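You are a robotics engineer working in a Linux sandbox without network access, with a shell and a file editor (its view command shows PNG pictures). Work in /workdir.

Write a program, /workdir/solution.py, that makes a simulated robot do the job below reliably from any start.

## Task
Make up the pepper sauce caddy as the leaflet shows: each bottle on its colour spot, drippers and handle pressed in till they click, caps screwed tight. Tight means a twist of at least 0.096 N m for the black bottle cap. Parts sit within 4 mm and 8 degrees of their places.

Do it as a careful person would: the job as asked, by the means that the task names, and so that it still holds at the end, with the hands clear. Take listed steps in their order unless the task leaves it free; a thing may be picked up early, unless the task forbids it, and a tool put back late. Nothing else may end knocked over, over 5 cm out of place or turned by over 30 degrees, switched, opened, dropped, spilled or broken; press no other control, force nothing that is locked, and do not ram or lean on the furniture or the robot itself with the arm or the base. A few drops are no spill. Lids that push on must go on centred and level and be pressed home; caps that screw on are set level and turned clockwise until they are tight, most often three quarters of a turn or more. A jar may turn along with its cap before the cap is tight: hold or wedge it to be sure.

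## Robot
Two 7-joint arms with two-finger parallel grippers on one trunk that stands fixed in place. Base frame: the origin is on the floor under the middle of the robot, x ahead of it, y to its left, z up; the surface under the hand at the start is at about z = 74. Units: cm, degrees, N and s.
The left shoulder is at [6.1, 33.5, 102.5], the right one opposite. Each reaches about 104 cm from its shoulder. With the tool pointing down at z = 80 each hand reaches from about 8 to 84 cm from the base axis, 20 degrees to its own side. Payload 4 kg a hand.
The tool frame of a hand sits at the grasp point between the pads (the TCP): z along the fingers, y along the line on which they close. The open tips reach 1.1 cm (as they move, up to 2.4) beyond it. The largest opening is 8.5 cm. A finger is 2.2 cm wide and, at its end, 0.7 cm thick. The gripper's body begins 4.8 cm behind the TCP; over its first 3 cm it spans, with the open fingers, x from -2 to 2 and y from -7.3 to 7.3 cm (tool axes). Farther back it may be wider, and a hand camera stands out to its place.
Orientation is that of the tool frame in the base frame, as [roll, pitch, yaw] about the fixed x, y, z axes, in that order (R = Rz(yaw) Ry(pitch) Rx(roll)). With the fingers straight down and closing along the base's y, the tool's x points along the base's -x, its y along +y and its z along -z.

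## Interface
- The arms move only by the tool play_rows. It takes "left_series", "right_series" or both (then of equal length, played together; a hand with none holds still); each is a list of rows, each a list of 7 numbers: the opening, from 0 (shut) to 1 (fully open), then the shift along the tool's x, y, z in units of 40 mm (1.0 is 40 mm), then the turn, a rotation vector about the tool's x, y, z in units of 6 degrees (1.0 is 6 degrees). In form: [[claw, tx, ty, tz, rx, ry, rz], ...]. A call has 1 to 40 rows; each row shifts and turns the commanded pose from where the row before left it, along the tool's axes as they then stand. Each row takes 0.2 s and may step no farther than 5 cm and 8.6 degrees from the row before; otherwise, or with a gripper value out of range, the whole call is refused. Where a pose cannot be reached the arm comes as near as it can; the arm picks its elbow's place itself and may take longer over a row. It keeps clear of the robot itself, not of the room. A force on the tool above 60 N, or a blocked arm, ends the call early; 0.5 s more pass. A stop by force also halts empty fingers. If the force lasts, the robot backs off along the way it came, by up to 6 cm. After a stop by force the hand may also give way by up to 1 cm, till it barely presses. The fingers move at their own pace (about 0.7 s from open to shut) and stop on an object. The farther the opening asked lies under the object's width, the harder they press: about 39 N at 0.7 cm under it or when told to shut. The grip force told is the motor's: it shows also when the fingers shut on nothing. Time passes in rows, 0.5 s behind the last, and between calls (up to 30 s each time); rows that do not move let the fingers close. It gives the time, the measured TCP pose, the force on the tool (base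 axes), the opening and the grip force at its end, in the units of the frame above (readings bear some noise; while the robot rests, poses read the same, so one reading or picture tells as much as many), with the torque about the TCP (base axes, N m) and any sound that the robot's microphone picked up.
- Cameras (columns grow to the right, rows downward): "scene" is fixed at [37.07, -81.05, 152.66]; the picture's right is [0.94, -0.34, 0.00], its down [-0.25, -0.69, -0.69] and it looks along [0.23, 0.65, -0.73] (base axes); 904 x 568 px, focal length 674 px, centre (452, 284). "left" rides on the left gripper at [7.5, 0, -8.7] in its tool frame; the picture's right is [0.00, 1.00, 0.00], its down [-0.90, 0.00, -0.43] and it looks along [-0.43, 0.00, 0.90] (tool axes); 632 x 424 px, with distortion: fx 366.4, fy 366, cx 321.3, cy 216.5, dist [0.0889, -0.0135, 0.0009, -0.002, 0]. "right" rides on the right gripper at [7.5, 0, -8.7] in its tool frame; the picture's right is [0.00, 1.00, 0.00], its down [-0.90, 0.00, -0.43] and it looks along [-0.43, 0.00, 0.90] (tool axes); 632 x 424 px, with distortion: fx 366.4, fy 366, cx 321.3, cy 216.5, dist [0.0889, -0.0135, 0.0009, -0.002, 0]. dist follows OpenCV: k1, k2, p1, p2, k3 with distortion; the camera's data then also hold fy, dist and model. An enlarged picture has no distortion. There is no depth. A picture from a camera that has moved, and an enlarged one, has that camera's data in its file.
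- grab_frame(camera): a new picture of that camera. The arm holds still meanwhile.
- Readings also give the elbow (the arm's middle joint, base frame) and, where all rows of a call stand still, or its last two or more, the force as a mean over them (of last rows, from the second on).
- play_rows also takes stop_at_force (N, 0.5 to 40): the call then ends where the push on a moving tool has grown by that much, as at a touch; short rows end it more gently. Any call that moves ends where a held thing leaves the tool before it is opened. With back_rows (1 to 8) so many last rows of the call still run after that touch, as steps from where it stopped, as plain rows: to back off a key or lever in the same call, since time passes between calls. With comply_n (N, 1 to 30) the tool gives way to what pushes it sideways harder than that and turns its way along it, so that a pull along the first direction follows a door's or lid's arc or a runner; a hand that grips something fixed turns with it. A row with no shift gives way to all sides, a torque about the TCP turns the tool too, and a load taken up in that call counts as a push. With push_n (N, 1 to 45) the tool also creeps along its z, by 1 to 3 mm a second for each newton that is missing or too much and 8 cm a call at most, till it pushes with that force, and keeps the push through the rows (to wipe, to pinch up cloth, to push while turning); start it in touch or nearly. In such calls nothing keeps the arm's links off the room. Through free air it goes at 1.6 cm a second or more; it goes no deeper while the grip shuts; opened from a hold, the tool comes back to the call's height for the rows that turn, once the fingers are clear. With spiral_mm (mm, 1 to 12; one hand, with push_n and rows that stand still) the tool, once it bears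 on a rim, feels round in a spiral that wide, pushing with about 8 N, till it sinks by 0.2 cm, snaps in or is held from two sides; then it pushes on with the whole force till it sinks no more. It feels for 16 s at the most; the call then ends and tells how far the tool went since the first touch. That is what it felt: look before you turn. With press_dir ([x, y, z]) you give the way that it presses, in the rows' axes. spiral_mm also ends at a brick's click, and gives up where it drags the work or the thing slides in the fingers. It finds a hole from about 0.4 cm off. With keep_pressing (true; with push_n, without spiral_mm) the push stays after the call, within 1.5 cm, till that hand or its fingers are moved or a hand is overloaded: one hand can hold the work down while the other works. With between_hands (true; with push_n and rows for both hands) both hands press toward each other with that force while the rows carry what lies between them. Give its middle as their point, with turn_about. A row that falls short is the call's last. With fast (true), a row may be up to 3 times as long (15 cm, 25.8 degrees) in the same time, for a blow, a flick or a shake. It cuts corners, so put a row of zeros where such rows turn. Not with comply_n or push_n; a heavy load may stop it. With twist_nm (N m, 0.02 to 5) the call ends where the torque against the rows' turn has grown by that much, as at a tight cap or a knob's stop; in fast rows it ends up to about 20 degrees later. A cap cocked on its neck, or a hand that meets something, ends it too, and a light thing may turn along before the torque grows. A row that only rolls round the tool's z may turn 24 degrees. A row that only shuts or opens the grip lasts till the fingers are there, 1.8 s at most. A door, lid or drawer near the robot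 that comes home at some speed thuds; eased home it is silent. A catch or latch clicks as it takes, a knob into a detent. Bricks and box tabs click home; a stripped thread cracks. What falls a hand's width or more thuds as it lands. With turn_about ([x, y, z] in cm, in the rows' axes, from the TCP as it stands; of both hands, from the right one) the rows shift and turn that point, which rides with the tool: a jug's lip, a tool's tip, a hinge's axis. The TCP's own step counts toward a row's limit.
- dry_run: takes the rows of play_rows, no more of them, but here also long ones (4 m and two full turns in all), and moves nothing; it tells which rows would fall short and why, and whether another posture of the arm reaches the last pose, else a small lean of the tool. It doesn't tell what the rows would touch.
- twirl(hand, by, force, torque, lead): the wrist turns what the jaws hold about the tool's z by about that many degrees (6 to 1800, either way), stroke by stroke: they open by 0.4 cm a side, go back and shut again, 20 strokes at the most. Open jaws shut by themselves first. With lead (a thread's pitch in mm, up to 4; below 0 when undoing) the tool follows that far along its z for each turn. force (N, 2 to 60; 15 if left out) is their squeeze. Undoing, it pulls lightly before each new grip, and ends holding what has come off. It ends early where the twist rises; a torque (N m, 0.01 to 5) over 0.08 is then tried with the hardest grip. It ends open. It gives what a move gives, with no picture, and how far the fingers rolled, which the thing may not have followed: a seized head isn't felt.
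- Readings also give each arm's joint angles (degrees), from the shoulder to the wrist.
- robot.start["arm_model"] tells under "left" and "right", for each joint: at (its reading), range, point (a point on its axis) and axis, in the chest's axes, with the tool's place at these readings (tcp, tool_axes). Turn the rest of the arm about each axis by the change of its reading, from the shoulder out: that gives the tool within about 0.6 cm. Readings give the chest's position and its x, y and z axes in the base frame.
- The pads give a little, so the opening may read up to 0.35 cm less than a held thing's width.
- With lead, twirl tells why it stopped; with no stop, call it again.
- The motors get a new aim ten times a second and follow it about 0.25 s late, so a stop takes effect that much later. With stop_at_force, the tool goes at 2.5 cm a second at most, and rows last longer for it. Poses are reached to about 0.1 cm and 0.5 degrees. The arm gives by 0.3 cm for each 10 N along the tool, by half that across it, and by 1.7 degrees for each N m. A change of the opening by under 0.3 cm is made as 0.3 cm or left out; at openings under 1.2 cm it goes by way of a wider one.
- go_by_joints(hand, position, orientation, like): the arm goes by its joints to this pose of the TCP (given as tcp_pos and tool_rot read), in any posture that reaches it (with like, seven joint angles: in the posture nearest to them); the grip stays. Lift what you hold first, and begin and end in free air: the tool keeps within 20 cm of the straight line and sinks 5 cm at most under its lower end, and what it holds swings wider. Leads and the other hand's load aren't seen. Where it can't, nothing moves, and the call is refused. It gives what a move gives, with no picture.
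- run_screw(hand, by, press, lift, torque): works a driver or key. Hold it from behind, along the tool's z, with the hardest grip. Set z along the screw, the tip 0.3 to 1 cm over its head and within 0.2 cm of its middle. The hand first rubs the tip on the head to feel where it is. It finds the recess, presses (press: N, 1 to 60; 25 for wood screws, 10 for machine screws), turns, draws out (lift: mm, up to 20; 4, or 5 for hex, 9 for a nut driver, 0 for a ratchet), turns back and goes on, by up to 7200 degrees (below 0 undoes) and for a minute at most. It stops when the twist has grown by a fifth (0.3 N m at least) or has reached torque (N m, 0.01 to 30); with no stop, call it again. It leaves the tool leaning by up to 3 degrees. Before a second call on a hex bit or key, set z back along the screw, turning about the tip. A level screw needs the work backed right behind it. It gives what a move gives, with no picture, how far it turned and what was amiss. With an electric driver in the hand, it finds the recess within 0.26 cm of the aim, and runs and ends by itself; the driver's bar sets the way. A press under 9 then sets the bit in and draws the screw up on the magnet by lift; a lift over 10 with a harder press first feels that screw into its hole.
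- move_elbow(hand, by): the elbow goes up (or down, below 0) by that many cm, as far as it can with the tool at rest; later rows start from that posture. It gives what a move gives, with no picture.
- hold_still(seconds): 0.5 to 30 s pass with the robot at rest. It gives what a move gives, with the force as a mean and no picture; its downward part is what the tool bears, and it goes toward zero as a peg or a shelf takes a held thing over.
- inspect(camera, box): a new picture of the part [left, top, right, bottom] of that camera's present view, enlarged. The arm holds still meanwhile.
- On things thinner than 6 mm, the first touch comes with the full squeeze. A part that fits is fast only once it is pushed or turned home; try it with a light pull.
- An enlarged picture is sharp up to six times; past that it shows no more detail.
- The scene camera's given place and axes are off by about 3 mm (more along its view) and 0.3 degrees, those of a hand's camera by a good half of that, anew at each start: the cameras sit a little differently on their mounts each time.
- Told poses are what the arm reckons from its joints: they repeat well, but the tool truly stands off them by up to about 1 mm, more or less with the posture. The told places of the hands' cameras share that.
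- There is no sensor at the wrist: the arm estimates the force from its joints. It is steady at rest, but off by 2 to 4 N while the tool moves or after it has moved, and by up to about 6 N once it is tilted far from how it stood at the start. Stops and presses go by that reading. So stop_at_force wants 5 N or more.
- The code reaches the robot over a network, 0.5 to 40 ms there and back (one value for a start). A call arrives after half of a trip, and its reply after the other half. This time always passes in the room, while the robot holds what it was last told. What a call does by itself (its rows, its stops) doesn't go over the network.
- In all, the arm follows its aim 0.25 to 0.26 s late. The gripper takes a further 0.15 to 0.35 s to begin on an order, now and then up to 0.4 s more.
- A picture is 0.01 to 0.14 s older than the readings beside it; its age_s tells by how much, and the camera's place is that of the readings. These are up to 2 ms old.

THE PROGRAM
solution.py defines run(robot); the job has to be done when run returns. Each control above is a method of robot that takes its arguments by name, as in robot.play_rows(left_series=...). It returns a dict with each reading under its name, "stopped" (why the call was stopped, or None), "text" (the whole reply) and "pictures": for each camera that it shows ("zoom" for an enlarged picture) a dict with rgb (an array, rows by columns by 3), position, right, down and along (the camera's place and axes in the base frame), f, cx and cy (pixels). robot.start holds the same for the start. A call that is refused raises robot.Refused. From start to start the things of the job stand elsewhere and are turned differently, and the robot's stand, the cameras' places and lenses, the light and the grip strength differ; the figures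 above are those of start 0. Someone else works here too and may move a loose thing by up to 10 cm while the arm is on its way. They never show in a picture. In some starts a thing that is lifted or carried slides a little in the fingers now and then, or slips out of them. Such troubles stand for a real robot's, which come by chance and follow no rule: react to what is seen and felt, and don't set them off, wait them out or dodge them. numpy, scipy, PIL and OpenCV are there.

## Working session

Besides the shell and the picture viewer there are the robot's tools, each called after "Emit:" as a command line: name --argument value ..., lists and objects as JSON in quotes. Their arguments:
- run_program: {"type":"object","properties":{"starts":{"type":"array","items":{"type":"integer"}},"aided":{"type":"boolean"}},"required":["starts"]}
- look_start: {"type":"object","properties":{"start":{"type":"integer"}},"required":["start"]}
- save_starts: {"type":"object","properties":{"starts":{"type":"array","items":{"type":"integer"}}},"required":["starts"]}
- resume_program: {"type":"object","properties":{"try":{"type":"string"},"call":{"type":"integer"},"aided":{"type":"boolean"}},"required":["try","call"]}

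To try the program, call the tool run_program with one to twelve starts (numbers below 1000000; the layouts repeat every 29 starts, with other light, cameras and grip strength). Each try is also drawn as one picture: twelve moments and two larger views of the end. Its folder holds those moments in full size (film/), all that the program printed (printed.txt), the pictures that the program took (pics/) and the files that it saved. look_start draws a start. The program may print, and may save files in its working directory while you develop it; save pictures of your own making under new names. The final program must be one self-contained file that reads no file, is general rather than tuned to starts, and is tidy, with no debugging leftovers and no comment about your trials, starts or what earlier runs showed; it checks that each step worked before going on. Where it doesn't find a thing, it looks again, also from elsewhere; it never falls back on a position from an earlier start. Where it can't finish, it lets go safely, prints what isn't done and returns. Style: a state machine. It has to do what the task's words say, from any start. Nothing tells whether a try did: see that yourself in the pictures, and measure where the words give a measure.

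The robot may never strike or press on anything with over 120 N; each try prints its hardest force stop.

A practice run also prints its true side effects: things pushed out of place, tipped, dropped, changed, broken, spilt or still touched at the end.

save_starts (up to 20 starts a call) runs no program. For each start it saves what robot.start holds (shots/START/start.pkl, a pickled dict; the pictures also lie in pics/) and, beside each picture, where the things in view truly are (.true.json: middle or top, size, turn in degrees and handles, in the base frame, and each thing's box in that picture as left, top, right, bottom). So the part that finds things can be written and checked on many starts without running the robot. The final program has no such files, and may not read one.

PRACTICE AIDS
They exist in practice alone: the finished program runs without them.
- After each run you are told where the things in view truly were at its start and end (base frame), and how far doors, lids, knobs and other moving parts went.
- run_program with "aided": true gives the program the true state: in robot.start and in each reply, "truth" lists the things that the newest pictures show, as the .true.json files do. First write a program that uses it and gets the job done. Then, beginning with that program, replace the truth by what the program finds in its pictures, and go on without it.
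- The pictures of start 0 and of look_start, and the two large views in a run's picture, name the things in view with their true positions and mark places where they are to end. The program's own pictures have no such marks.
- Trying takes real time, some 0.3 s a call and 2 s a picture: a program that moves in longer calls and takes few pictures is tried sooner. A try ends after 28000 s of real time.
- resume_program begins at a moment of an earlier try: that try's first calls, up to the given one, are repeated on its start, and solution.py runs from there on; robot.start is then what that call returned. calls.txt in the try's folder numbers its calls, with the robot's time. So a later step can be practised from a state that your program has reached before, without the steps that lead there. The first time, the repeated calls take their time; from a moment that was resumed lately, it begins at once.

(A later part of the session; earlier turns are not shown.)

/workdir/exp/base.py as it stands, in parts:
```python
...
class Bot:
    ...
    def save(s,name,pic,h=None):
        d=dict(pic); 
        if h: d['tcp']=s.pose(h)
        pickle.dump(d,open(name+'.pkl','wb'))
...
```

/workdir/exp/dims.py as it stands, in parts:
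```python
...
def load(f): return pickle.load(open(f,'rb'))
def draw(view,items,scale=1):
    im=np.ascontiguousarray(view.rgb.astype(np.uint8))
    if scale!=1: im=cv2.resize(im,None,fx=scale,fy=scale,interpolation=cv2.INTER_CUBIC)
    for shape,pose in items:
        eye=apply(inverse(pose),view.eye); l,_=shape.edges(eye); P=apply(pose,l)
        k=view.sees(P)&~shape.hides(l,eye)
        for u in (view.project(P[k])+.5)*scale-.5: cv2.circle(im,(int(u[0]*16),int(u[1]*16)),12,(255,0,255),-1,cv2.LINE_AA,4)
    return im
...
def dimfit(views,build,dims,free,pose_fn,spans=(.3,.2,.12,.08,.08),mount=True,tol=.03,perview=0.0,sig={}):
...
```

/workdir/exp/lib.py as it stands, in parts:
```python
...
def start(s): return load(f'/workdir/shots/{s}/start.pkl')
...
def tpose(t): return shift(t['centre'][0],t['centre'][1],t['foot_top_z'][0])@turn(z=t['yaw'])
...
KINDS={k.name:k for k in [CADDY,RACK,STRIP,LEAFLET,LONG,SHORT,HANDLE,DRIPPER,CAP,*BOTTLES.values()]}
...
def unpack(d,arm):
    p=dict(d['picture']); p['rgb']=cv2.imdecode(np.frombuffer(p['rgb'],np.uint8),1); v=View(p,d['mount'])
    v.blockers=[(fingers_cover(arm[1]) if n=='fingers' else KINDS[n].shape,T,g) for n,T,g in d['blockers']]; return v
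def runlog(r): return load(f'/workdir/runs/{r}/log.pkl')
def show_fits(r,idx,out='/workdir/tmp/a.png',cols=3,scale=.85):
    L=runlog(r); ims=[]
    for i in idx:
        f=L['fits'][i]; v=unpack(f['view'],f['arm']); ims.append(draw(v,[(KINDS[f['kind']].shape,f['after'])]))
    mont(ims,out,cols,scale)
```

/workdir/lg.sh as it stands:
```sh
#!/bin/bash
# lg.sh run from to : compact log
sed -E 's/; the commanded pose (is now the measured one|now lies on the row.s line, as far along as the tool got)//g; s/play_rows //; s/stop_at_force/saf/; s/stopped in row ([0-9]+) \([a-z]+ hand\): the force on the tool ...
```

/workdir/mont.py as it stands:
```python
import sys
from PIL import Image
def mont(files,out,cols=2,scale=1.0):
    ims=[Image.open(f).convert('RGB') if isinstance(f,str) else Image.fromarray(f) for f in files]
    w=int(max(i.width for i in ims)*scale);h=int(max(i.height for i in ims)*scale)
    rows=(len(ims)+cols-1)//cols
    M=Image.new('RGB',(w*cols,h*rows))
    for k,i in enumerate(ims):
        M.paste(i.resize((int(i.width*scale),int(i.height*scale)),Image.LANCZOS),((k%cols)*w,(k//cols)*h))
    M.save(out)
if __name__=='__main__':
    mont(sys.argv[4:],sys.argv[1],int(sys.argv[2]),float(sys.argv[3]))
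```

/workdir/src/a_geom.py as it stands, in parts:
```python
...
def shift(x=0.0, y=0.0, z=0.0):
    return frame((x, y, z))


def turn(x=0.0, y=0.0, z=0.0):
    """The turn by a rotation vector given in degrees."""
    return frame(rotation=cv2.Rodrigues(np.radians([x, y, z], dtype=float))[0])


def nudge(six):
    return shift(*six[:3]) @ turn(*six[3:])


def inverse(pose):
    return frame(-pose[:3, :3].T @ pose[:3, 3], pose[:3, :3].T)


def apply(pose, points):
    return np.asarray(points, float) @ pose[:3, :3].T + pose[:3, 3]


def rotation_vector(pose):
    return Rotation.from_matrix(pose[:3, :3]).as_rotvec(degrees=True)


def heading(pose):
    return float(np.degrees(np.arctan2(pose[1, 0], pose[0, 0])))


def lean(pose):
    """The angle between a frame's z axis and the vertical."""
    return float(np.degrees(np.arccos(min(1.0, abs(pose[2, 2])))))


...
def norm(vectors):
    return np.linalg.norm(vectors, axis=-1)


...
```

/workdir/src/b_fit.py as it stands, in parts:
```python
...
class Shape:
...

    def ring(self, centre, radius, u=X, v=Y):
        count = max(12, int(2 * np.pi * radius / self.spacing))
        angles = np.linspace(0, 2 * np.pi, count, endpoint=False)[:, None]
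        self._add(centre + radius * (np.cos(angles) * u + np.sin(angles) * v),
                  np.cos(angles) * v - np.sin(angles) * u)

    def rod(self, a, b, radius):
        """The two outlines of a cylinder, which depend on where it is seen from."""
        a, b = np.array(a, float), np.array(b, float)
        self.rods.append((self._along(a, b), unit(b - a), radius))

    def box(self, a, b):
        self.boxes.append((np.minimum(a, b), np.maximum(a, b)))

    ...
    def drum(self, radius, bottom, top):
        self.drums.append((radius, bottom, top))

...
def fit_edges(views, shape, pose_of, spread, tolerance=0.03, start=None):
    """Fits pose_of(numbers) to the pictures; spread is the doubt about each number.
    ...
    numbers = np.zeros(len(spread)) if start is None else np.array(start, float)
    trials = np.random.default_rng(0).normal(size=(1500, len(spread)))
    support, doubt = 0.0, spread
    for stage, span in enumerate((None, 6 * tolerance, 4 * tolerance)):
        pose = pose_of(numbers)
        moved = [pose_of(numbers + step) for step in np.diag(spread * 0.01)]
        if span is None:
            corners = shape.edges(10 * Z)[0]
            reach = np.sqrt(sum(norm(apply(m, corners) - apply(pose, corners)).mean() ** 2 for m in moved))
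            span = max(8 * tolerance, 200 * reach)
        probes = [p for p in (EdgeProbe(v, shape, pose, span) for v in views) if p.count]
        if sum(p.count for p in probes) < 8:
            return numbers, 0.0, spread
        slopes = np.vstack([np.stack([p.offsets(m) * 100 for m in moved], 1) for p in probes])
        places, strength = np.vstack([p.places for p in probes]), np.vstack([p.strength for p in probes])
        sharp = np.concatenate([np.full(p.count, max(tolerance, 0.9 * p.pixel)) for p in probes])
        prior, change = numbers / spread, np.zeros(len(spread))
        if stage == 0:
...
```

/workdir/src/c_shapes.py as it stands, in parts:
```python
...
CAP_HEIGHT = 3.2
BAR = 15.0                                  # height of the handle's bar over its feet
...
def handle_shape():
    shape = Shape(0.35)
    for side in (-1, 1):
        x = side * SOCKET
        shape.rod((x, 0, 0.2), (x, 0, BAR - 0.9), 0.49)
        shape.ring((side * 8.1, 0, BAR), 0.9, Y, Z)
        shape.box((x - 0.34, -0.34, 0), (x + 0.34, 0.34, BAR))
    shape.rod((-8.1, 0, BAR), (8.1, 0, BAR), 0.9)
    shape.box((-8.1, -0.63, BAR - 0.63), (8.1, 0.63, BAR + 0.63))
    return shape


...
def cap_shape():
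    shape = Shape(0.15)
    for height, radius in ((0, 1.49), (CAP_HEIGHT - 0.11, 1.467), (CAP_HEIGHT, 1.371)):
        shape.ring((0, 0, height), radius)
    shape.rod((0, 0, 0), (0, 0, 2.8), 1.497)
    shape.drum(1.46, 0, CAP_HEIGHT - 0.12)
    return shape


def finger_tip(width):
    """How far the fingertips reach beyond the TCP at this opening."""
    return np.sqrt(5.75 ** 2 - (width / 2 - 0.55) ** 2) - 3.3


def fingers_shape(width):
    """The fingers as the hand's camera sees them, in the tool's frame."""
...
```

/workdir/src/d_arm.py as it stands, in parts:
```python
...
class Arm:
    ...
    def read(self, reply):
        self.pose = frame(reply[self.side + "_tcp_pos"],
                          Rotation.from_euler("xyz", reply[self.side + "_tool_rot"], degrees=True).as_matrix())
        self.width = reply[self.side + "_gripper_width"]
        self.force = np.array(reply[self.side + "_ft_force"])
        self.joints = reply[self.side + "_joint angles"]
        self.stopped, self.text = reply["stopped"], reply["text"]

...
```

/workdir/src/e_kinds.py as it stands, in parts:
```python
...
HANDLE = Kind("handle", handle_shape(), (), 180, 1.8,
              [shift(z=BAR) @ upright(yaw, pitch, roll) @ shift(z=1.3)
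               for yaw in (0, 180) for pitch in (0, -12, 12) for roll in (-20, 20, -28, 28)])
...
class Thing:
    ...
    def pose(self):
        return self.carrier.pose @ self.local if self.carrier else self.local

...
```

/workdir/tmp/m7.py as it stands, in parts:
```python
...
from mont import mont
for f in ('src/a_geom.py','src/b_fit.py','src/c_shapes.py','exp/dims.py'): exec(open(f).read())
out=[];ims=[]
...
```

View /workdir/tmp/a.png

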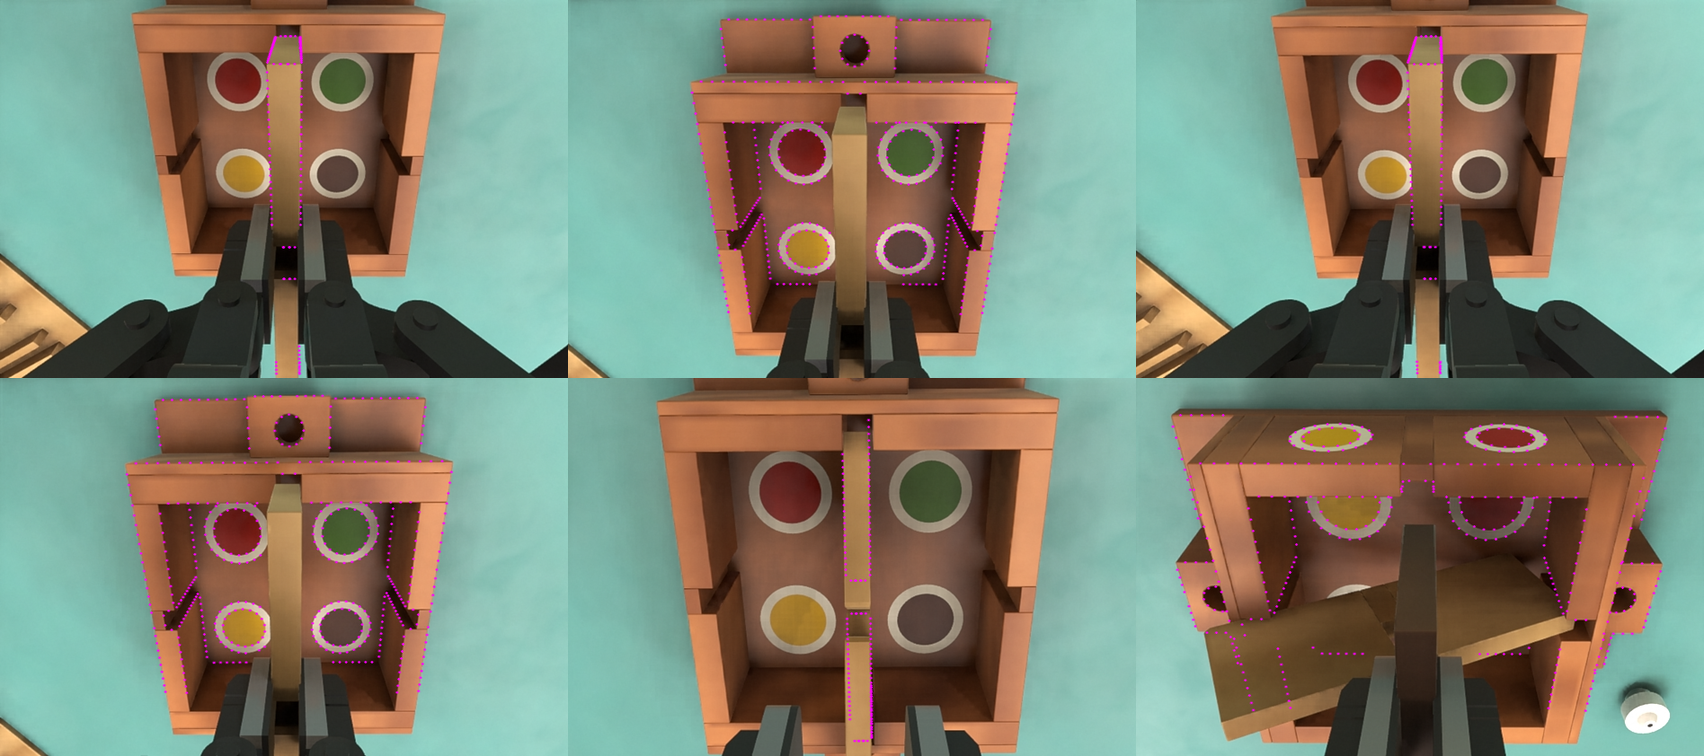

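```bash
cd /workdir && ./lg.sh 008_start4 1 150 170 | grep -E "bottle|snap|press|twirl" | grep -v plan | cut -d' ' -f3- | head -60; cat > tmp/x.py <<'E'
exec(open('/workdir/exp/lib.py').read())
L=runlog('008_start4')
idx=[i for i,f in enumerate(L['fits']) if f['tag']=='load' and 'bottle' in f['kind']][:3]
print(idx)
show_fits('008_start4',idx+[56,57,61],cols=3,scale=.9)
print([t for t in L['fits'][56]['truth'] if 'cap' in t['name']])
E
python3 tmp/x.py
```

```text
#8 see brown bottle sup 0.67 [0.04 0.04 0 0 0 0.69] true brown sau d[0.02 -0.17 0 ] yaw-0 tilt0
#9 load brown bottle sup 0.65 [0 -0.03 0.16 -0.01 0.49 2.56] true brown sau d[-0.13 -0.05 -0.11] yaw-0 tilt0
#11 see brown bottle sup 0.76 [-0.12 0.01 0.01 -0.18 0.24 -0.07] true brown sau d[0.02 -0.03 0 ] yaw-1 tilt0
#12 see green bottle sup 0.65 [0.07 0.06 -0.05 0 0 1.39] true green sau d[-0.02 -0.12 0.05] yaw-0 tilt0
#13 load green bottle sup 0.61 [0.09 -0.07 0.05 0.13 0.64 -0.06] true green sau d[-0.05 -0.12 0.06] yaw0 tilt0
#15 see green bottle sup 0.69 [-0.06 0.08 0.02 0 0.17 -0.01] true green sau d[0. -0.09 -0.01] yaw0 tilt0
#16 see yellow bottle sup 0.65 [0.08 -0.06 -0.03 0 0. 0.02] true yellow sa d[-0.02 -0.14 0.03] yaw-0 tilt0
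#17 load yellow bottle sup 0.70 [-0.07 0 -0.07 -0.1 0.05 -0.19] true yellow sa d[-0.05 0 -0.01] yaw0 tilt0
#19 load yellow bottle sup 0.71 [-0.05 0.04 -0.03 -0.14 -0.08 0.12] true yellow sa d[-0.04 -0.06 0 ] yaw0 tilt0
#21 see yellow bottle sup 0.73 [-0.05 -0.01 -0.02 0.09 0.06 0.02] true yellow sa d[-0.07 -0.04 0.03] yaw0 tilt0
#22 see red bottle sup 0.76 [0.08 0 0.02 0 0 0.25] true red sauce d[-0.05 -0.07 -0.02] yaw-0 tilt0
#23 load red bottle sup 0.45 [0.23 -0.07 -0.05 0.23 1.27 -0.06] true red sauce d[-0.2 0.22 -0.17] yaw0 tilt0
#25 load red bottle sup 0.67 [-0.31 -0.11 0.07 0.09 -1.08 0.55] true red sauce d[-0.04 -0.14 -0.07] yaw0 tilt1
#27 see red bottle sup 0.77 [-0.03 0.01 0.02 0.29 -0.05 0.08] true red sauce d[-0.05 -0.18 0.03] yaw0 tilt0
#30 see brown bottle sup 0.74 [-0.1 0.03 0.01 0 0 0.25] true brown sau d[-0.02 -0.06 0.03] yaw-1 tilt0
{'saf': 30} off [0.02 -0.05 1.08] F [-1.6 2.8 14.8] T [-0.09 0.4 0.06] w 2.07 heard: snap
press left [0.09 -0.07 0.03 -0.25 -0.4 -0.15] misses 0
#34 see green bottle sup 0.83 [-0.04 0.08 0.03 0 0 0.48] true green sau d[-0.03 -0.1 0.01] yaw-0 tilt0
{'saf': 30} off [0.08 -0.09 1.35] F [-5.4 4. 21.7] T [-0.34 -0.06 -0.1 ] w 2.07 heard: snap
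press left [0.15 -0.08 -0.05 -0.64 -0.82 0.05] misses 0
#38 see yellow bottle sup 0.82 [-0.01 -0.04 0.03 0 0 -0.34] true yellow sa d[-0.02 -0.04 0.01] yaw1 tilt0
press left [0.14 -0.02 0.07 -0.26 -0.56 -0.01] misses 0
{} off [0.03 -0.03 -0.03] F [0.7 0.2 -0.4] T [-0.12 0.16 -0.14] w 3.51 heard: snap
#42 see red bottle sup 0.80 [-0.01 -0.07 0 0 0 0 ] true red sauce d[-0.07 -0.11 0.04] yaw0 tilt0
{'saf': 30} off [0.05 -0.07 1.05] F [-3.8 3.3 17.4] T [-0.05 -0.02 0.21] w 2.07 heard: snap
press left [0.18 0.03 0 0.39 -0.4 0.11] misses 0
twirl {'by': 900, 'force': 20, 'torque': 0.15, 'lead': 3} off [-0.02 0.08 -0.65] F [0.7 -0.4 -2.1] T [0.01 -0.04 -0.08] w 4.37 | the twist at the wrist rose to
twirl {'by': 900, 'force': 20, 'torque': 0.15, 'lead': 3} off [-0.07 -0.06 -0.53] F [1.1 0.7 -2.5] T [-0.28 0.06 -0.03] w 4.29 fingers rolled: 820.0 / strokes:
twirl {'by': 900, 'force': 20, 'torque': 0.15, 'lead': 3} off [-0.05 0.08 -0.53] F [0.5 -1.1 0.8] T [-0.01 -0.08 -0.09] w 4.45 | the twist at the wrist rose to
[9, 13, 17]
[{'name': 'black bottle cap', 'centre': [55.7, 4.7, 86.0], 'size': [3.0, 3.0, 3.2], 'yaw': 155.0, 'tilt': 0, 'foot_top_z': [84.4, 87.6]}, {'name': 'black bottle cap', 'centre': [56.0, -0.6, 86.0], 'size': [3.0, 3.0, 3.2], 'yaw': -137.0, 'tilt': 0, 'foot_top_z': [84.4, 87.6]}, {'name': 'black bottle cap', 'centre': [62.9, 6.2, 75.6], 'size': [3.0, 3.0, 3.2], 'yaw': -107.0, 'tilt': 0, 'foot_top_z': [74.0, 77.2]}, {'name': 'black bottle cap', 'centre': [55.8, -33.5, 75.6], 'size': [3.0, 3.0, 3.2], 'yaw': 36.0, 'tilt': 0, 'foot_top_z': [74.0, 77.2]}]
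```

View /workdir/tmp/a.png

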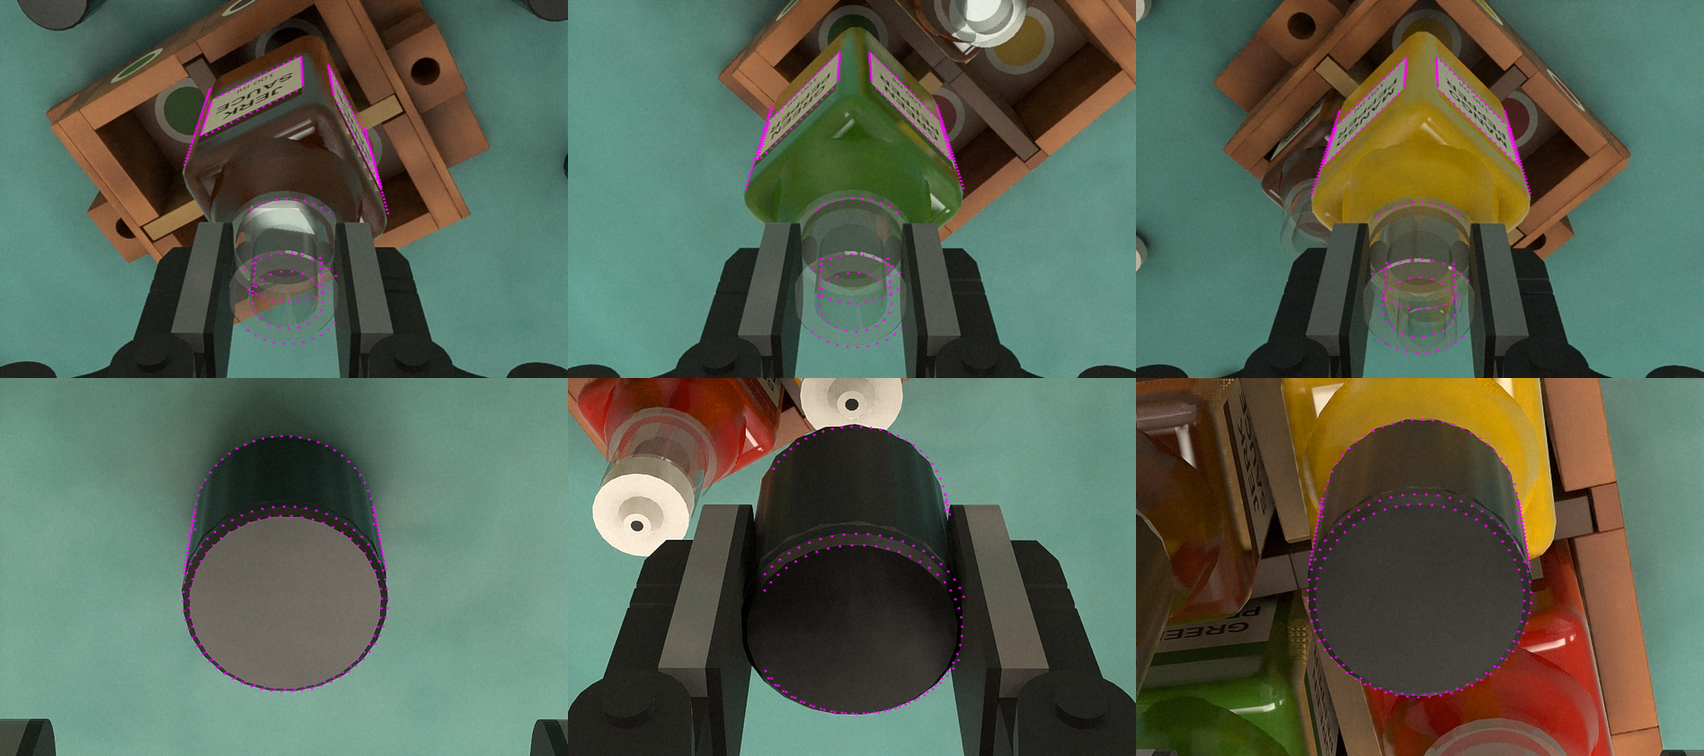

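```bash
cd /workdir && cat > tmp/x.py <<'E'
exec(open('/workdir/exp/lib.py').read())
for r in ('008_start4','008_start13','008_start0'):
    L=runlog(r); print(r,{k:np.r_[np.array(m)[:3,3],rotation_vector(np.array(m))] for k,(c,m) in L['states'][0][1]['arms'].items()})
    last=None
    for i,f in enumerate(L['fits']):
        if f['tag']!='load' or (r,f['kind'])==last and f['kind']!='cap': continue
        last=(r,f['kind'])
        v=unpack(f['view'],f['arm']); T,w=f['arm']; v.blockers=[(KINDS[f['kind']].shape,f['after'],0)]
        n,s,d=fit_edges([v],fingers_shape(w+.05),lambda n:T@nudge([*n,0,0,0]),[.1,.1,.1],.02)
        loc=inverse(T)@f['after']
        print(i,f['kind'],w,'fingers',n,round(s,2),'part y',round(loc[1,3],2), 'Ty',T[:2,3])
E
python3 tmp/x.py
```

```text
008_start4 {'right': array([-0.21,  0.08, -0.06, -0.04, -0.1 , -0.01]), 'left': array([ 0.03,  0.03, -0.55, -0.02, -0.02, -0.04])}
1 long divider 0.82 fingers [-0.05  0.06 -0.03] 0.51 part y -0.04 Ty [53.23  2.06]
5 short divider 0.82 fingers [ 0.01  0.01 -0.01] 0.54 part y -0.06 Ty [55.29  2.19]
9 brown bottle 2.18 fingers [-0.3  -0.12  0.16] 0.67 part y -0.03 Ty [56.01 -0.5 ]
13 green bottle 2.11 fingers [-0.29 -0.13  0.13] 0.71 part y -0.07 Ty [55.64  4.73]
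17 yellow bottle 2.11 fingers [-0.28 -0.04  0.2 ] 0.7 part y -0.0 Ty [50.57 -0.96]
23 red bottle 2.18 fingers [-0.34 -0.14  0.14] 0.67 part y -0.07 Ty [50.09  4.87]
29 dripper 2.07 fingers [ 0.02  0.06 -0.06] 0.51 part y -0.05 Ty [56.   -0.52]
45 cap 2.92 fingers [-0.04 -0.01 -0.02] 0.53 part y -0.07 Ty [55.92 -0.62]
47 cap 2.92 fingers [-0.05 -0.02 -0.01] 0.54 part y -0.11 Ty [55.97 -0.69]
49 cap 2.92 fingers [-0.07  0.    0.04] 0.53 part y -0.1 Ty [56.   -0.77]
53 cap 2.89 fingers [-0.03  0.09  0.01] 0.51 part y -0.01 Ty [55.69  4.9 ]
57 cap 2.92 fingers [-0.11 -0.05 -0.06] 0.52 part y -0.08 Ty [50.6  -0.82]
59 cap 2.92 fingers [-0.14 -0.07 -0.03] 0.52 part y -0.14 Ty [50.64 -0.92]
63 cap 2.85 fingers [-0.12 -0.03 -0.08] 0.51 part y -0.07 Ty [50.37  4.47]
65 cap 2.85 fingers [-0.15 -0.25 -0.03] 0.52 part y -0.12 Ty [50.27  4.38]
67 cap 2.85 fingers [-0.12 -0.01 -0.07] 0.53 part y -0.11 Ty [50.17  4.44]
71 handle 1.76 fingers [-0.07  0.07  0.01] 0.51 part y 5.35 Ty [52.88  1.99]
008_start13 {'right': array([-0.13, -0.26,  0.06,  0.15, -0.08, -0.04]), 'left': array([ 0.23, -0.3 , -0.04,  0.13, -0.02, -0.03])}
1 long divider 0.81 fingers [ 0.1  -0.06 -0.  ] 0.53 part y -0.11 Ty [51.41  6.57]
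7 short divider 0.81 fingers [0.15 0.08 0.06] 0.54 part y 0.0 Ty [53.6  7.9]
11 brown bottle 2.12 fingers [-0.07 -0.12  0.12] 0.7 part y -0.08 Ty [47.79  7.6 ]
008_start0 {'right': array([ 0.13,  0.27,  0.21, -0.06, -0.12, -0.09]), 'left': array([ 0.16,  0.01, -0.17,  0.04, -0.02, -0.08])}
1 caddy 1.01 fingers [-0.49  0.02  0.04] 0.59 part y 5.46 Ty [40.97 -4.52]
4 long divider 0.81 fingers [-0.08 -0.04 -0.13] 0.49 part y 0.05 Ty [ 42.   -10.01]
```

```bash
cd /workdir && cat > tmp/x.py <<'E'
exec(open('/workdir/exp/lib.py').read())
L=runlog('008_start4')
F=[f for f in L['fits'] if f['kind']=='cap' and f['tag']=='see']
views=[unpack(f['view'],f['arm']) for f in F]
z0=[74 if f['after'][2,3]<80 else 84.4 for f in F]
def build(d,S):
    s=S(0.15)
    for h,r in ((0,d['r0']),(d['h1'],d['r1']),(3.2,d['r2'])): s.ring((0,0,h),r)
    s.rod((0,0,0),(0,0,2.8),d['r3']); s.drum(1.44,0,3.05); return s
dims=dict(r0=1.48,h1=3.09,r1=1.46,r2=1.36,r3=1.48)
for i,f in enumerate(F): dims[f'x{i}'],dims[f'y{i}']=f['after'][:2,3]
d,sh=dimfit(views,build,dims,list(dims),lambda d,i:shift(d[f'x{i}'],d[f'y{i}'],z0[i]-.04),mount=False,spans=(.2,.12,.08,.06))
ims=[draw(v,[(sh,shift(d[f'x{i}'],d[f'y{i}'],z0[i]-.04))],2)[100:800,300:1000] for i,v in enumerate(views)]
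mont([ims[0],ims[1],ims[6]],'tmp/a.png',3,.8)
E
python3 tmp/x.py
```

```text
n 1038 med 0.005 r0=1.484(0.004) h1=3.038(0.009) r1=1.452(0.002) r2=1.365(0.003) r3=1.483(0.002) x0=54.308(0.005) y0=-11.361(0.006) x1=56.082(0.006) y1=-0.592(0.005) x2=44.305(0.006) y2=-11.185(0.006) x3=55.744(0.006) y3=4.729(0.006) x4=55.782(0.005) y4=-33.294(0.006) x5=50.678(0.004) y5=-0.655(0.006) x6=62.823(0.006) y6=6.452(0.005) x7=50.186(0.006) y7=4.669(0.004)
```

View /workdir/tmp/a.png

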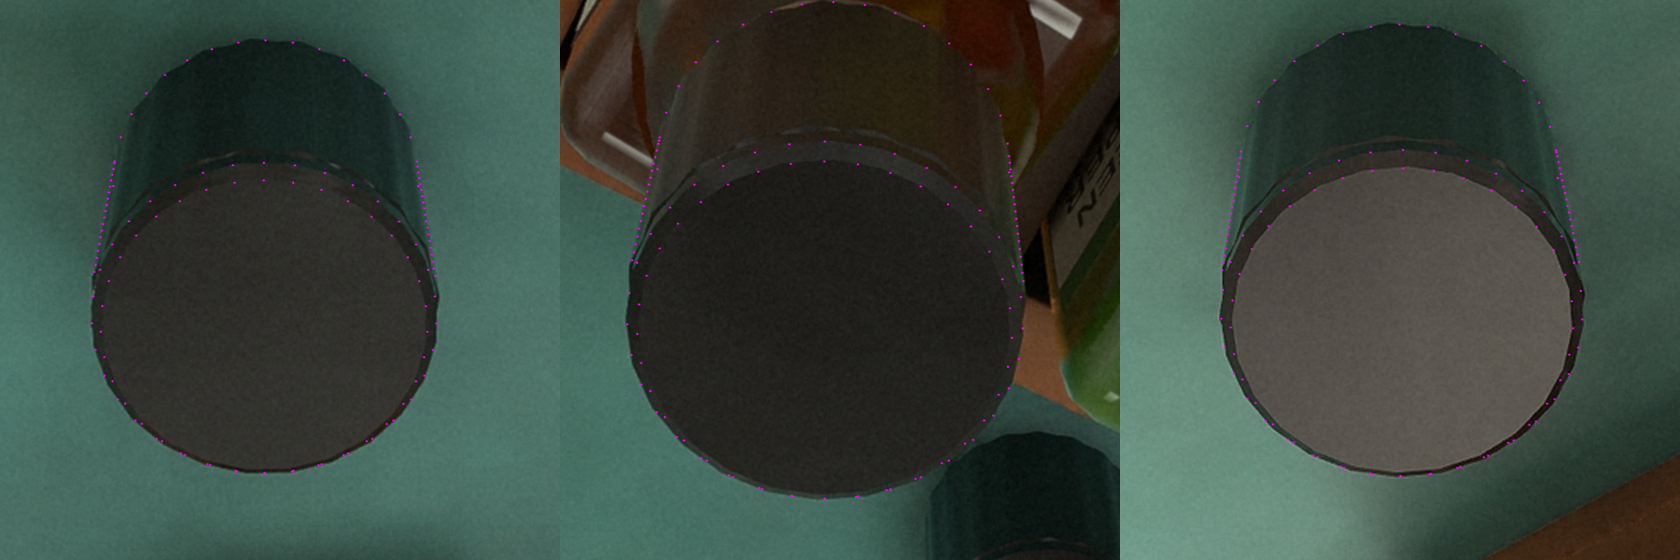

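```bash
cd /workdir && ls runs/008_start0/film; python3 - <<'E'
from PIL import Image
import glob,pickle
f=sorted(glob.glob('/workdir/runs/008_start0/film/*'))
im=Image.open(f[-1]); print(im.size)
im.crop((380,20,640,260)).resize((1040,960),Image.LANCZOS).save('/workdir/tmp/a.png')
s=pickle.load(open('/workdir/shots/0/start.pkl','rb')); print(s['arm_model']['left']['range'])
E
./lg.sh 008_start4 1 150 120 | grep -E "insert" | cut -d' ' -f3-
```

```text
00_0s.png
01_8s.png
02_22s.png
03_28s.png
04_36s.png
05_62s.png
06_67s.png
07_80s.png
08_87s.png
09_97s.png
10_111s.png
11_116s.png
(640, 400)
[[-175.0, 175.0], [-126.0, 126.0], [-175.0, 175.0], [2.0, 145.0], [-175.0, 175.0], [-117.0, 117.0], [-175.0, 175.0]]
insert left [-0.02 -0.08 0.05 -0.04 -0.11 0.29] misses 0
insert left [0.01 0.02 0.2 -0.22 -0.4 0.19] misses 0
insert left [-0.02 0.06 0.11 -0.1 0.07 -0.08] misses 0
insert left [0 0.09 -0.04 0.28 0.09 0.27] misses 0
insert left [0.02 -0.04 0.05 -0.09 0.01 0.02] misses 0
insert left [0.03 -0.06 0.07 -0.07 -0.07 0.02] misses 0
insert left [0.06 0 0.14 0.03 -0.11 -0.15] misses 0
insert left [0 -0.04 0.06 -0.29 -0.47 -0.05] misses 0
insert left [0. 0.03 0.11 0.1 -0.07 -0.03] misses 0
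insert left [0.05 0.04 0.13 0.27 0.28 0 ] misses 0
insert left [-0.05 0.06 6.71 0.16 0.21 -0.15] misses 1
insert left [-0.01 -0.03 6.77 -0.13 -0.15 0.35] misses 2
insert left [-0.02 0 1.25 -0.1 -0.13 0.25] misses 2
insert left [0.04 0.02 1.25 0.3 -0.02 0.13] misses 0
insert left [-0.05 -0.01 6.62 -0.29 -0.18 0.35] misses 1
insert left [0.02 -0.01 1.24 -0.48 -0.26 0.35] misses 1
insert left [-0.01 -0.1 6.72 0.3 0.12 0.11] misses 1
insert left [-0.1 -0.05 6.67 -0.19 -0.06 -0.5 ] misses 2
```

View /workdir/tmp/a.png

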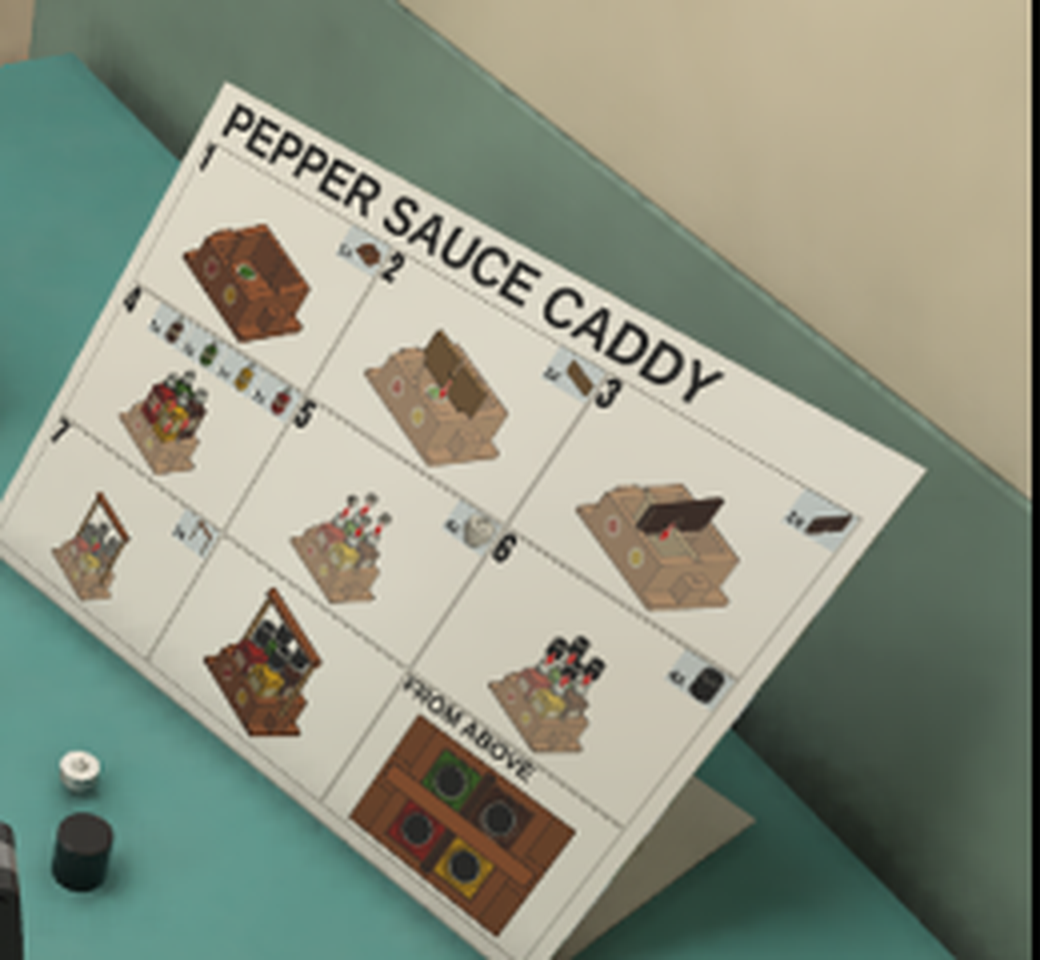

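```bash
cd /workdir && python3 - <<'E'
from PIL import Image
import glob,pickle
f=sorted(glob.glob('/workdir/runs/008_start0/film/*'))
o=Image.new('RGB',(1120,560))
for k,i in enumerate((-2,-1)): o.paste(Image.open(f[i]).crop((270,10,410,150)).resize((560,560),Image.LANCZOS),(560*k,0))
o.save('/workdir/tmp/a.png')
E
```

```text
(no output)
```

View /workdir/tmp/a.png

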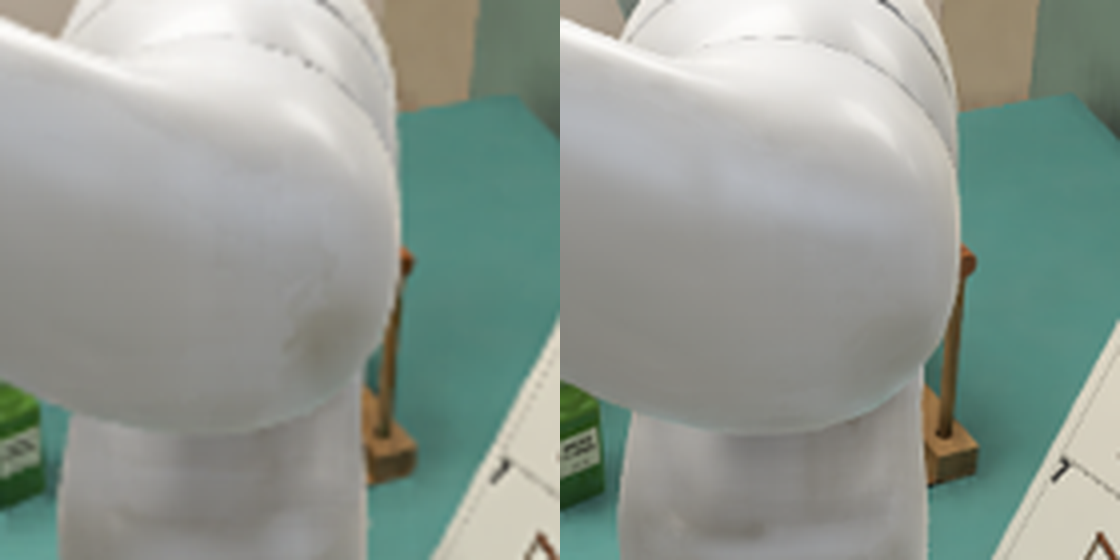

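```bash
cd /workdir && cp -r src tmp/src_008 && python3 - <<'E'
import re
def sub(f,a,b,n=1):
    s=open(f).read(); assert s.count(a)>=1,(f,a); open(f,'w').write(s.replace(a,b) if n==0 else s.replace(a,b,n))
sub('src/a_geom.py','''def heading(pose):''','''def numbers_of(pose):
    return np.concatenate([pose[:3, 3], rotation_vector(pose)])


def heading(pose):''')
sub('src/b_fit.py','''    def ring(self, centre, radius, u=X, v=Y):
        count = max(12, int(2 * np.pi * radius / self.spacing))''','''    def ring(self, centre, radius, u=X, v=Y, count=12):
        count = max(count, int(2 * np.pi * radius / self.spacing))''')
sub('src/b_fit.py','''            reach = np.sqrt(sum(norm(apply(m, corners) - apply(pose, corners)).mean() ** 2 for m in moved))
            span = max(8 * tolerance, 200 * reach)''','''            reach = norm(np.hstack([apply(m, corners) - apply(pose, corners) for m in moved]))
            span = max(8 * tolerance, 200 * np.percentile(reach, 75))''')
sub('src/c_shapes.py','''        shape.ring((side * 8.1, 0, BAR), 0.9, Y, Z)
        shape.box((x - 0.34, -0.34, 0), (x + 0.34, 0.34, BAR))''','''        shape.ring((side * 8.1, 0, BAR), 0.9, Y, Z)
        shape.ring((x, 0, 0.15), 0.48, count=60)
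        shape.box((x - 0.33, -0.33, 0), (x + 0.33, 0.33, BAR))
        shape.box((x - 0.45, -0.15, 0), (x + 0.45, 0.15, BAR))
        shape.box((x - 0.15, -0.45, 0), (x + 0.15, 0.45, BAR))''')
sub('src/c_shapes.py','''((0, 1.49), (CAP_HEIGHT - 0.11, 1.467), (CAP_HEIGHT, 1.371))''','''((0, 1.484), (CAP_HEIGHT - 0.16, 1.452), (CAP_HEIGHT, 1.365))''')
sub('src/c_shapes.py','''(0, 0, 2.8), 1.497)
    shape.drum(1.46, 0, CAP_HEIGHT - 0.12)''','''(0, 0, 2.8), 1.483)
    shape.drum(1.45, 0, CAP_HEIGHT - 0.17)''')
E
cat > tmp/x.py <<'E'
exec(open('/workdir/exp/lib.py').read())
import time
def loadfit(v,T,w,kind,local):
    pads=shift(z=finger_tip(w)-.7)
    def fit(local,wide):
        lo=lambda n: pads @ nudge([*n[:5], 0]) @ inverse(pads) @ local @ turn(z=n[5])
        roll=3. if kind is HANDLE else .4; twist={0:.01,90:2.}.get(kind.period,.4)
        n,s,d=fit_edges([v],kind.shape,lambda n:T@lo(n),[.12*wide,.07,.1*wide,roll,1.2*wide,twist]); return s,lo(n)
    fits=[fit(local,wd) for wd in (1,4)]
    s,l=fits[fits[1][0]>fits[0][0]+.03]
    s2,l2=fit(l,1)
    return [round(f[0],2) for f in fits],s2,l2
for r in ('008_start4','008_start13','008_start0'):
    L=runlog(r)
    for i,f in enumerate(L['fits']):
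        if f['tag']!='load': continue
        v=unpack(f['view'],f['arm']); T,w=f['arm']; k=KINDS[f['kind']]; l0=inverse(T)@f['before']
        a,s,l=loadfit(v,T,w,k,l0); P=T@l
        t=min(f['truth'],key=lambda t:norm(tpose(t)[:3,3]-P[:3,3]))
        print(i,f['kind'][:9],round(f['support'],2),a,round(s,2),np.r_[l[:3,3]-l0[:3,3],rotation_vector(l@inverse(l0))],'d',np.array(t['centre'])-apply(P,[0,0,t['size'][2]/2]),t['tilt'],round(lean(P),1))
E
python3 tmp/x.py
```

```text
1 long divi 0.87 [0.88, 0.88] 0.88 [-0.31 -0.03  0.04 -0.16 -0.32 -0.11] d [-0.07 -0.06 -0.03] 0 0.3
5 short div 0.4 [0.57, 0.48] 0.59 [-0.34 -0.13  0.06  0.25 -0.72 -0.11] d [ 0.03 -0.09 -0.  ] 0 0.7
9 brown bot 0.65 [0.76, 0.76] 0.77 [-0.04  0.03  0.24 -0.75  0.29  2.62] d [-0.08 -0.08 -0.03] 0 0.7
13 green bot 0.61 [0.7, 0.7] 0.7 [ 0.06 -0.02  0.02 -0.51  0.12  0.06] d [-0.02 -0.15  0.04] 0 0.5
17 yellow bo 0.7 [0.71, 0.71] 0.71 [-0.07  0.   -0.08 -0.21  0.02 -0.2 ] d [-0.05 -0.03 -0.01] 0 0.3
19 yellow bo 0.71 [0.71, 0.71] 0.71 [-0.05  0.05 -0.03 -0.13 -0.09  0.1 ] d [-0.04 -0.08 -0.  ] 0 0.2
23 red bottl 0.45 [0.7, 0.55] 0.71 [-0.09 -0.21  0.1   0.4   0.31  0.22] d [-0.13 -0.11  0.03] 0 0.4
25 red bottl 0.67 [0.69, 0.7] 0.7 [-0.32 -0.11  0.12  0.05 -0.98  0.45] d [-0.08 -0.07  0.08] 1 0.8
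29 dripper 0.74 [0.8, 0.8] 0.8 [ 0.05 -0.07 -0.04 -0.05  0.11  0.  ] d [ 0.01 -0.11  0.01] 1 0.1
33 dripper 0.59 [0.8, 0.8] 0.8 [-0.05 -0.13  0.   -0.02  0.29 -0.  ] d [-0.04 -0.2   0.07] 0 0.5
37 dripper 0.71 [0.78, 0.78] 0.78 [-0.01 -0.08  0.03 -0.04  0.53 -0.  ] d [-0.09 -0.12  0.06] 1 0.7
41 dripper 0.74 [0.77, 0.77] 0.77 [ 0.   -0.04 -0.01 -0.37  0.17 -0.  ] d [-0.12 -0.11  0.11] 2 0.4
45 cap 0.7 [0.81, 0.81] 0.81 [-0.07 -0.11 -0.12 -0.17  0.37 -0.  ] d [-0.07 -0.21  0.01] 0 0.5
47 cap 0.85 [0.81, 0.81] 0.81 [ 0.06 -0.05 -0.12 -0.16 -0.14  0.  ] d [-0.01 -0.17  0.01] 0 0.5
49 cap 0.85 [0.8, 0.81] 0.81 [ 0.04  0.02 -0.08 -0.21 -0.6   0.  ] d [-0.03 -0.17  0.09] 1 0.5
53 cap 0.89 [0.84, 0.84] 0.84 [-0.03 -0.01 -0.06 -0.    0.03  0.  ] d [-0.12 -0.12  0.08] 0 0.0
57 cap 0.64 [0.83, 0.84] 0.84 [-0.07 -0.14 -0.15 -0.1  -0.27  0.  ] d [ 0.19 -0.23  0.06] 0 0.3
59 cap 0.85 [0.83, 0.83] 0.83 [ 0.08 -0.09 -0.15 -0.04  0.01 -0.  ] d [ 0.14 -0.26  0.06] 0 0.4
63 cap 0.73 [0.84, 0.85] 0.85 [-0.09 -0.12 -0.32 -0.02 -0.39 -0.  ] d [ 0.11 -0.22  0.1 ] 0 0.4
65 cap 0.85 [0.86, 0.86] 0.86 [ 0.07 -0.08 -0.1  -0.02 -0.12 -0.  ] d [ 0.08 -0.25  0.12] 0 0.4
67 cap 0.91 [0.85, 0.86] 0.86 [ 0.06  0.02 -0.12 -0.   -0.21  0.  ] d [ 0.11 -0.26  0.07] 0 0.2
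71 handle 0.59 [0.46, 0.46] 0.45 [ 0.22  0.03 -0.11 -0.26  1.04  0.09] d [0.27 0.11 0.15] 3 1.2
73 handle 0.64 [0.56, 0.65] 0.65 [-0.07  0.25 -0.26 -1.   -0.71 -0.04] d [ 0.59 -0.12 -0.01] 4 1.2
75 handle 0.65 [0.54, 0.46] 0.55 [-0.02 -0.77  0.2   3.13 -0.02  0.01] d [ 0.1  -0.11 -0.05] 4 3.0
77 handle 0.63 [0.64, 0.49] 0.64 [-0.01  0.24 -0.12 -1.12 -0.08 -0.01] d [ 0.56 -0.16 -0.08] 4 1.1
79 handle 0.6 [0.53, 0.56] 0.61 [-1.74  0.55 -0.57 -2.1  -3.77 -0.34] d [ 0.91 -1.35 -0.31] 4 4.3
81 handle 0.71 [0.6, 0.6] 0.6 [-0.13  0.21 -0.16 -0.86 -0.54 -0.07] d [ 0.51 -0.12 -0.04] 3 0.9
83 handle 0.65 [0.6, 0.61] 0.6 [-0.04  0.25 -0.11 -1.05  0.18  0.01] d [ 0.49 -0.12  0.01] 4 0.8
85 handle 0.65 [0.61, 0.61] 0.61 [ 0.01  0.16 -0.12 -0.73  0.18  0.  ] d [ 0.44 -0.1  -0.09] 3 0.9
87 handle 0.66 [0.61, 0.59] 0.62 [ 0.04  0.18 -0.01 -0.6   0.54  0.02] d [ 0.5  -0.13 -0.06] 4 0.9
1 long divi 0.68 [0.81, 0.81] 0.82 [-0.01 -0.18  0.03  0.52  0.27 -0.06] d [-0.24  0.03  0.02] 1 0.7
3 long divi 0.77 [0.79, 0.79] 0.79 [ 0.06 -0.03  0.01  0.48  0.06  0.14] d [-0.21  0.02  0.02] 0 0.5
7 short div 0.67 [0.71, 0.71] 0.72 [-0.06  0.04  0.09 -0.75 -0.25 -0.07] d [-0.12 -0.03  0.13] 0 0.9
11 brown bot 0.51 [0.67, 0.66] 0.67 [-0.15 -0.14  0.07  0.2  -0.67 -0.35] d [-0.2  -0.03  0.12] 1 0.9
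1 caddy 0.82 [0.84, 0.84] 0.84 [-0.08  0.01 -0.02  0.52  0.04 -0.09] d [0.19 0.   0.12] 1 0.6
4 long divi 0.71 [0.73, 0.73] 0.73 [-0.1   0.06 -0.04  0.   -0.09 -0.08] d [ 0.19 -0.    0.09] 0 0.2
```

```bash
cd /workdir && cat > tmp/x.py <<'E'
exec(open('/workdir/exp/lib.py').read())
L=runlog('008_start4'); ims=[]
for i in (71,73,81):
    f=L['fits'][i]
    v=unpack(f['view'],f['arm']); T,w=f['arm']; kind=HANDLE; l0=inverse(T)@f['before']
    pads=shift(z=finger_tip(w)-.7); out=[]
    for roll in np.arange(-7.5,8,1.5):
        local=l0@shift(z=BAR)@turn(x=roll)@shift(z=-BAR)
        lo=lambda n: pads @ nudge([*n[:5], 0]) @ inverse(pads) @ local @ turn(z=n[5])
        n,s,d=fit_edges([v],kind.shape,lambda n:T@lo(n),[.15,.07,.12,.7,1.2,.4]); out.append((s,roll,lo(n)))
    print(i,[(r,round(s,2),round(lean(T@l),1)) for s,r,l in out])
    s,r,l=max(out,key=lambda o:o[0]); ims.append(draw(v,[(kind.shape,T@l)],2)[:,380:1000])
mont(ims,'tmp/a.png',3,.9)
E
python3 tmp/x.py
```

```text
71 [(np.float64(-7.5), 0.49, 7.5), (np.float64(-6.0), 0.5, 7.4), (np.float64(-4.5), 0.56, 3.7), (np.float64(-3.0), 0.57, 3.6), (np.float64(-1.5), 0.49, 1.0), (np.float64(0.0), 0.52, 0.2), (np.float64(1.5), 0.64, 2.5), (np.float64(3.0), 0.64, 2.6), (np.float64(4.5), 0.64, 2.6), (np.float64(6.0), 0.49, 4.3), (np.float64(7.5), 0.49, 6.8)]
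73 [(np.float64(-7.5), 0.55, 7.7), (np.float64(-6.0), 0.58, 6.7), (np.float64(-4.5), 0.53, 5.2), (np.float64(-3.0), 0.55, 5.1), (np.float64(-1.5), 0.65, 1.3), (np.float64(0.0), 0.65, 1.3), (np.float64(1.5), 0.56, 2.6), (np.float64(3.0), 0.61, 3.6), (np.float64(4.5), 0.61, 3.7), (np.float64(6.0), 0.61, 3.7), (np.float64(7.5), 0.54, 6.2)]
81 [(np.float64(-7.5), 0.48, 8.5), (np.float64(-6.0), 0.47, 5.9), (np.float64(-4.5), 0.48, 4.8), (np.float64(-3.0), 0.53, 5.0), (np.float64(-1.5), 0.6, 1.0), (np.float64(0.0), 0.6, 0.9), (np.float64(1.5), 0.59, 1.8), (np.float64(3.0), 0.66, 3.2), (np.float64(4.5), 0.66, 3.3), (np.float64(6.0), 0.6, 3.6), (np.float64(7.5), 0.53, 6.6)]
```

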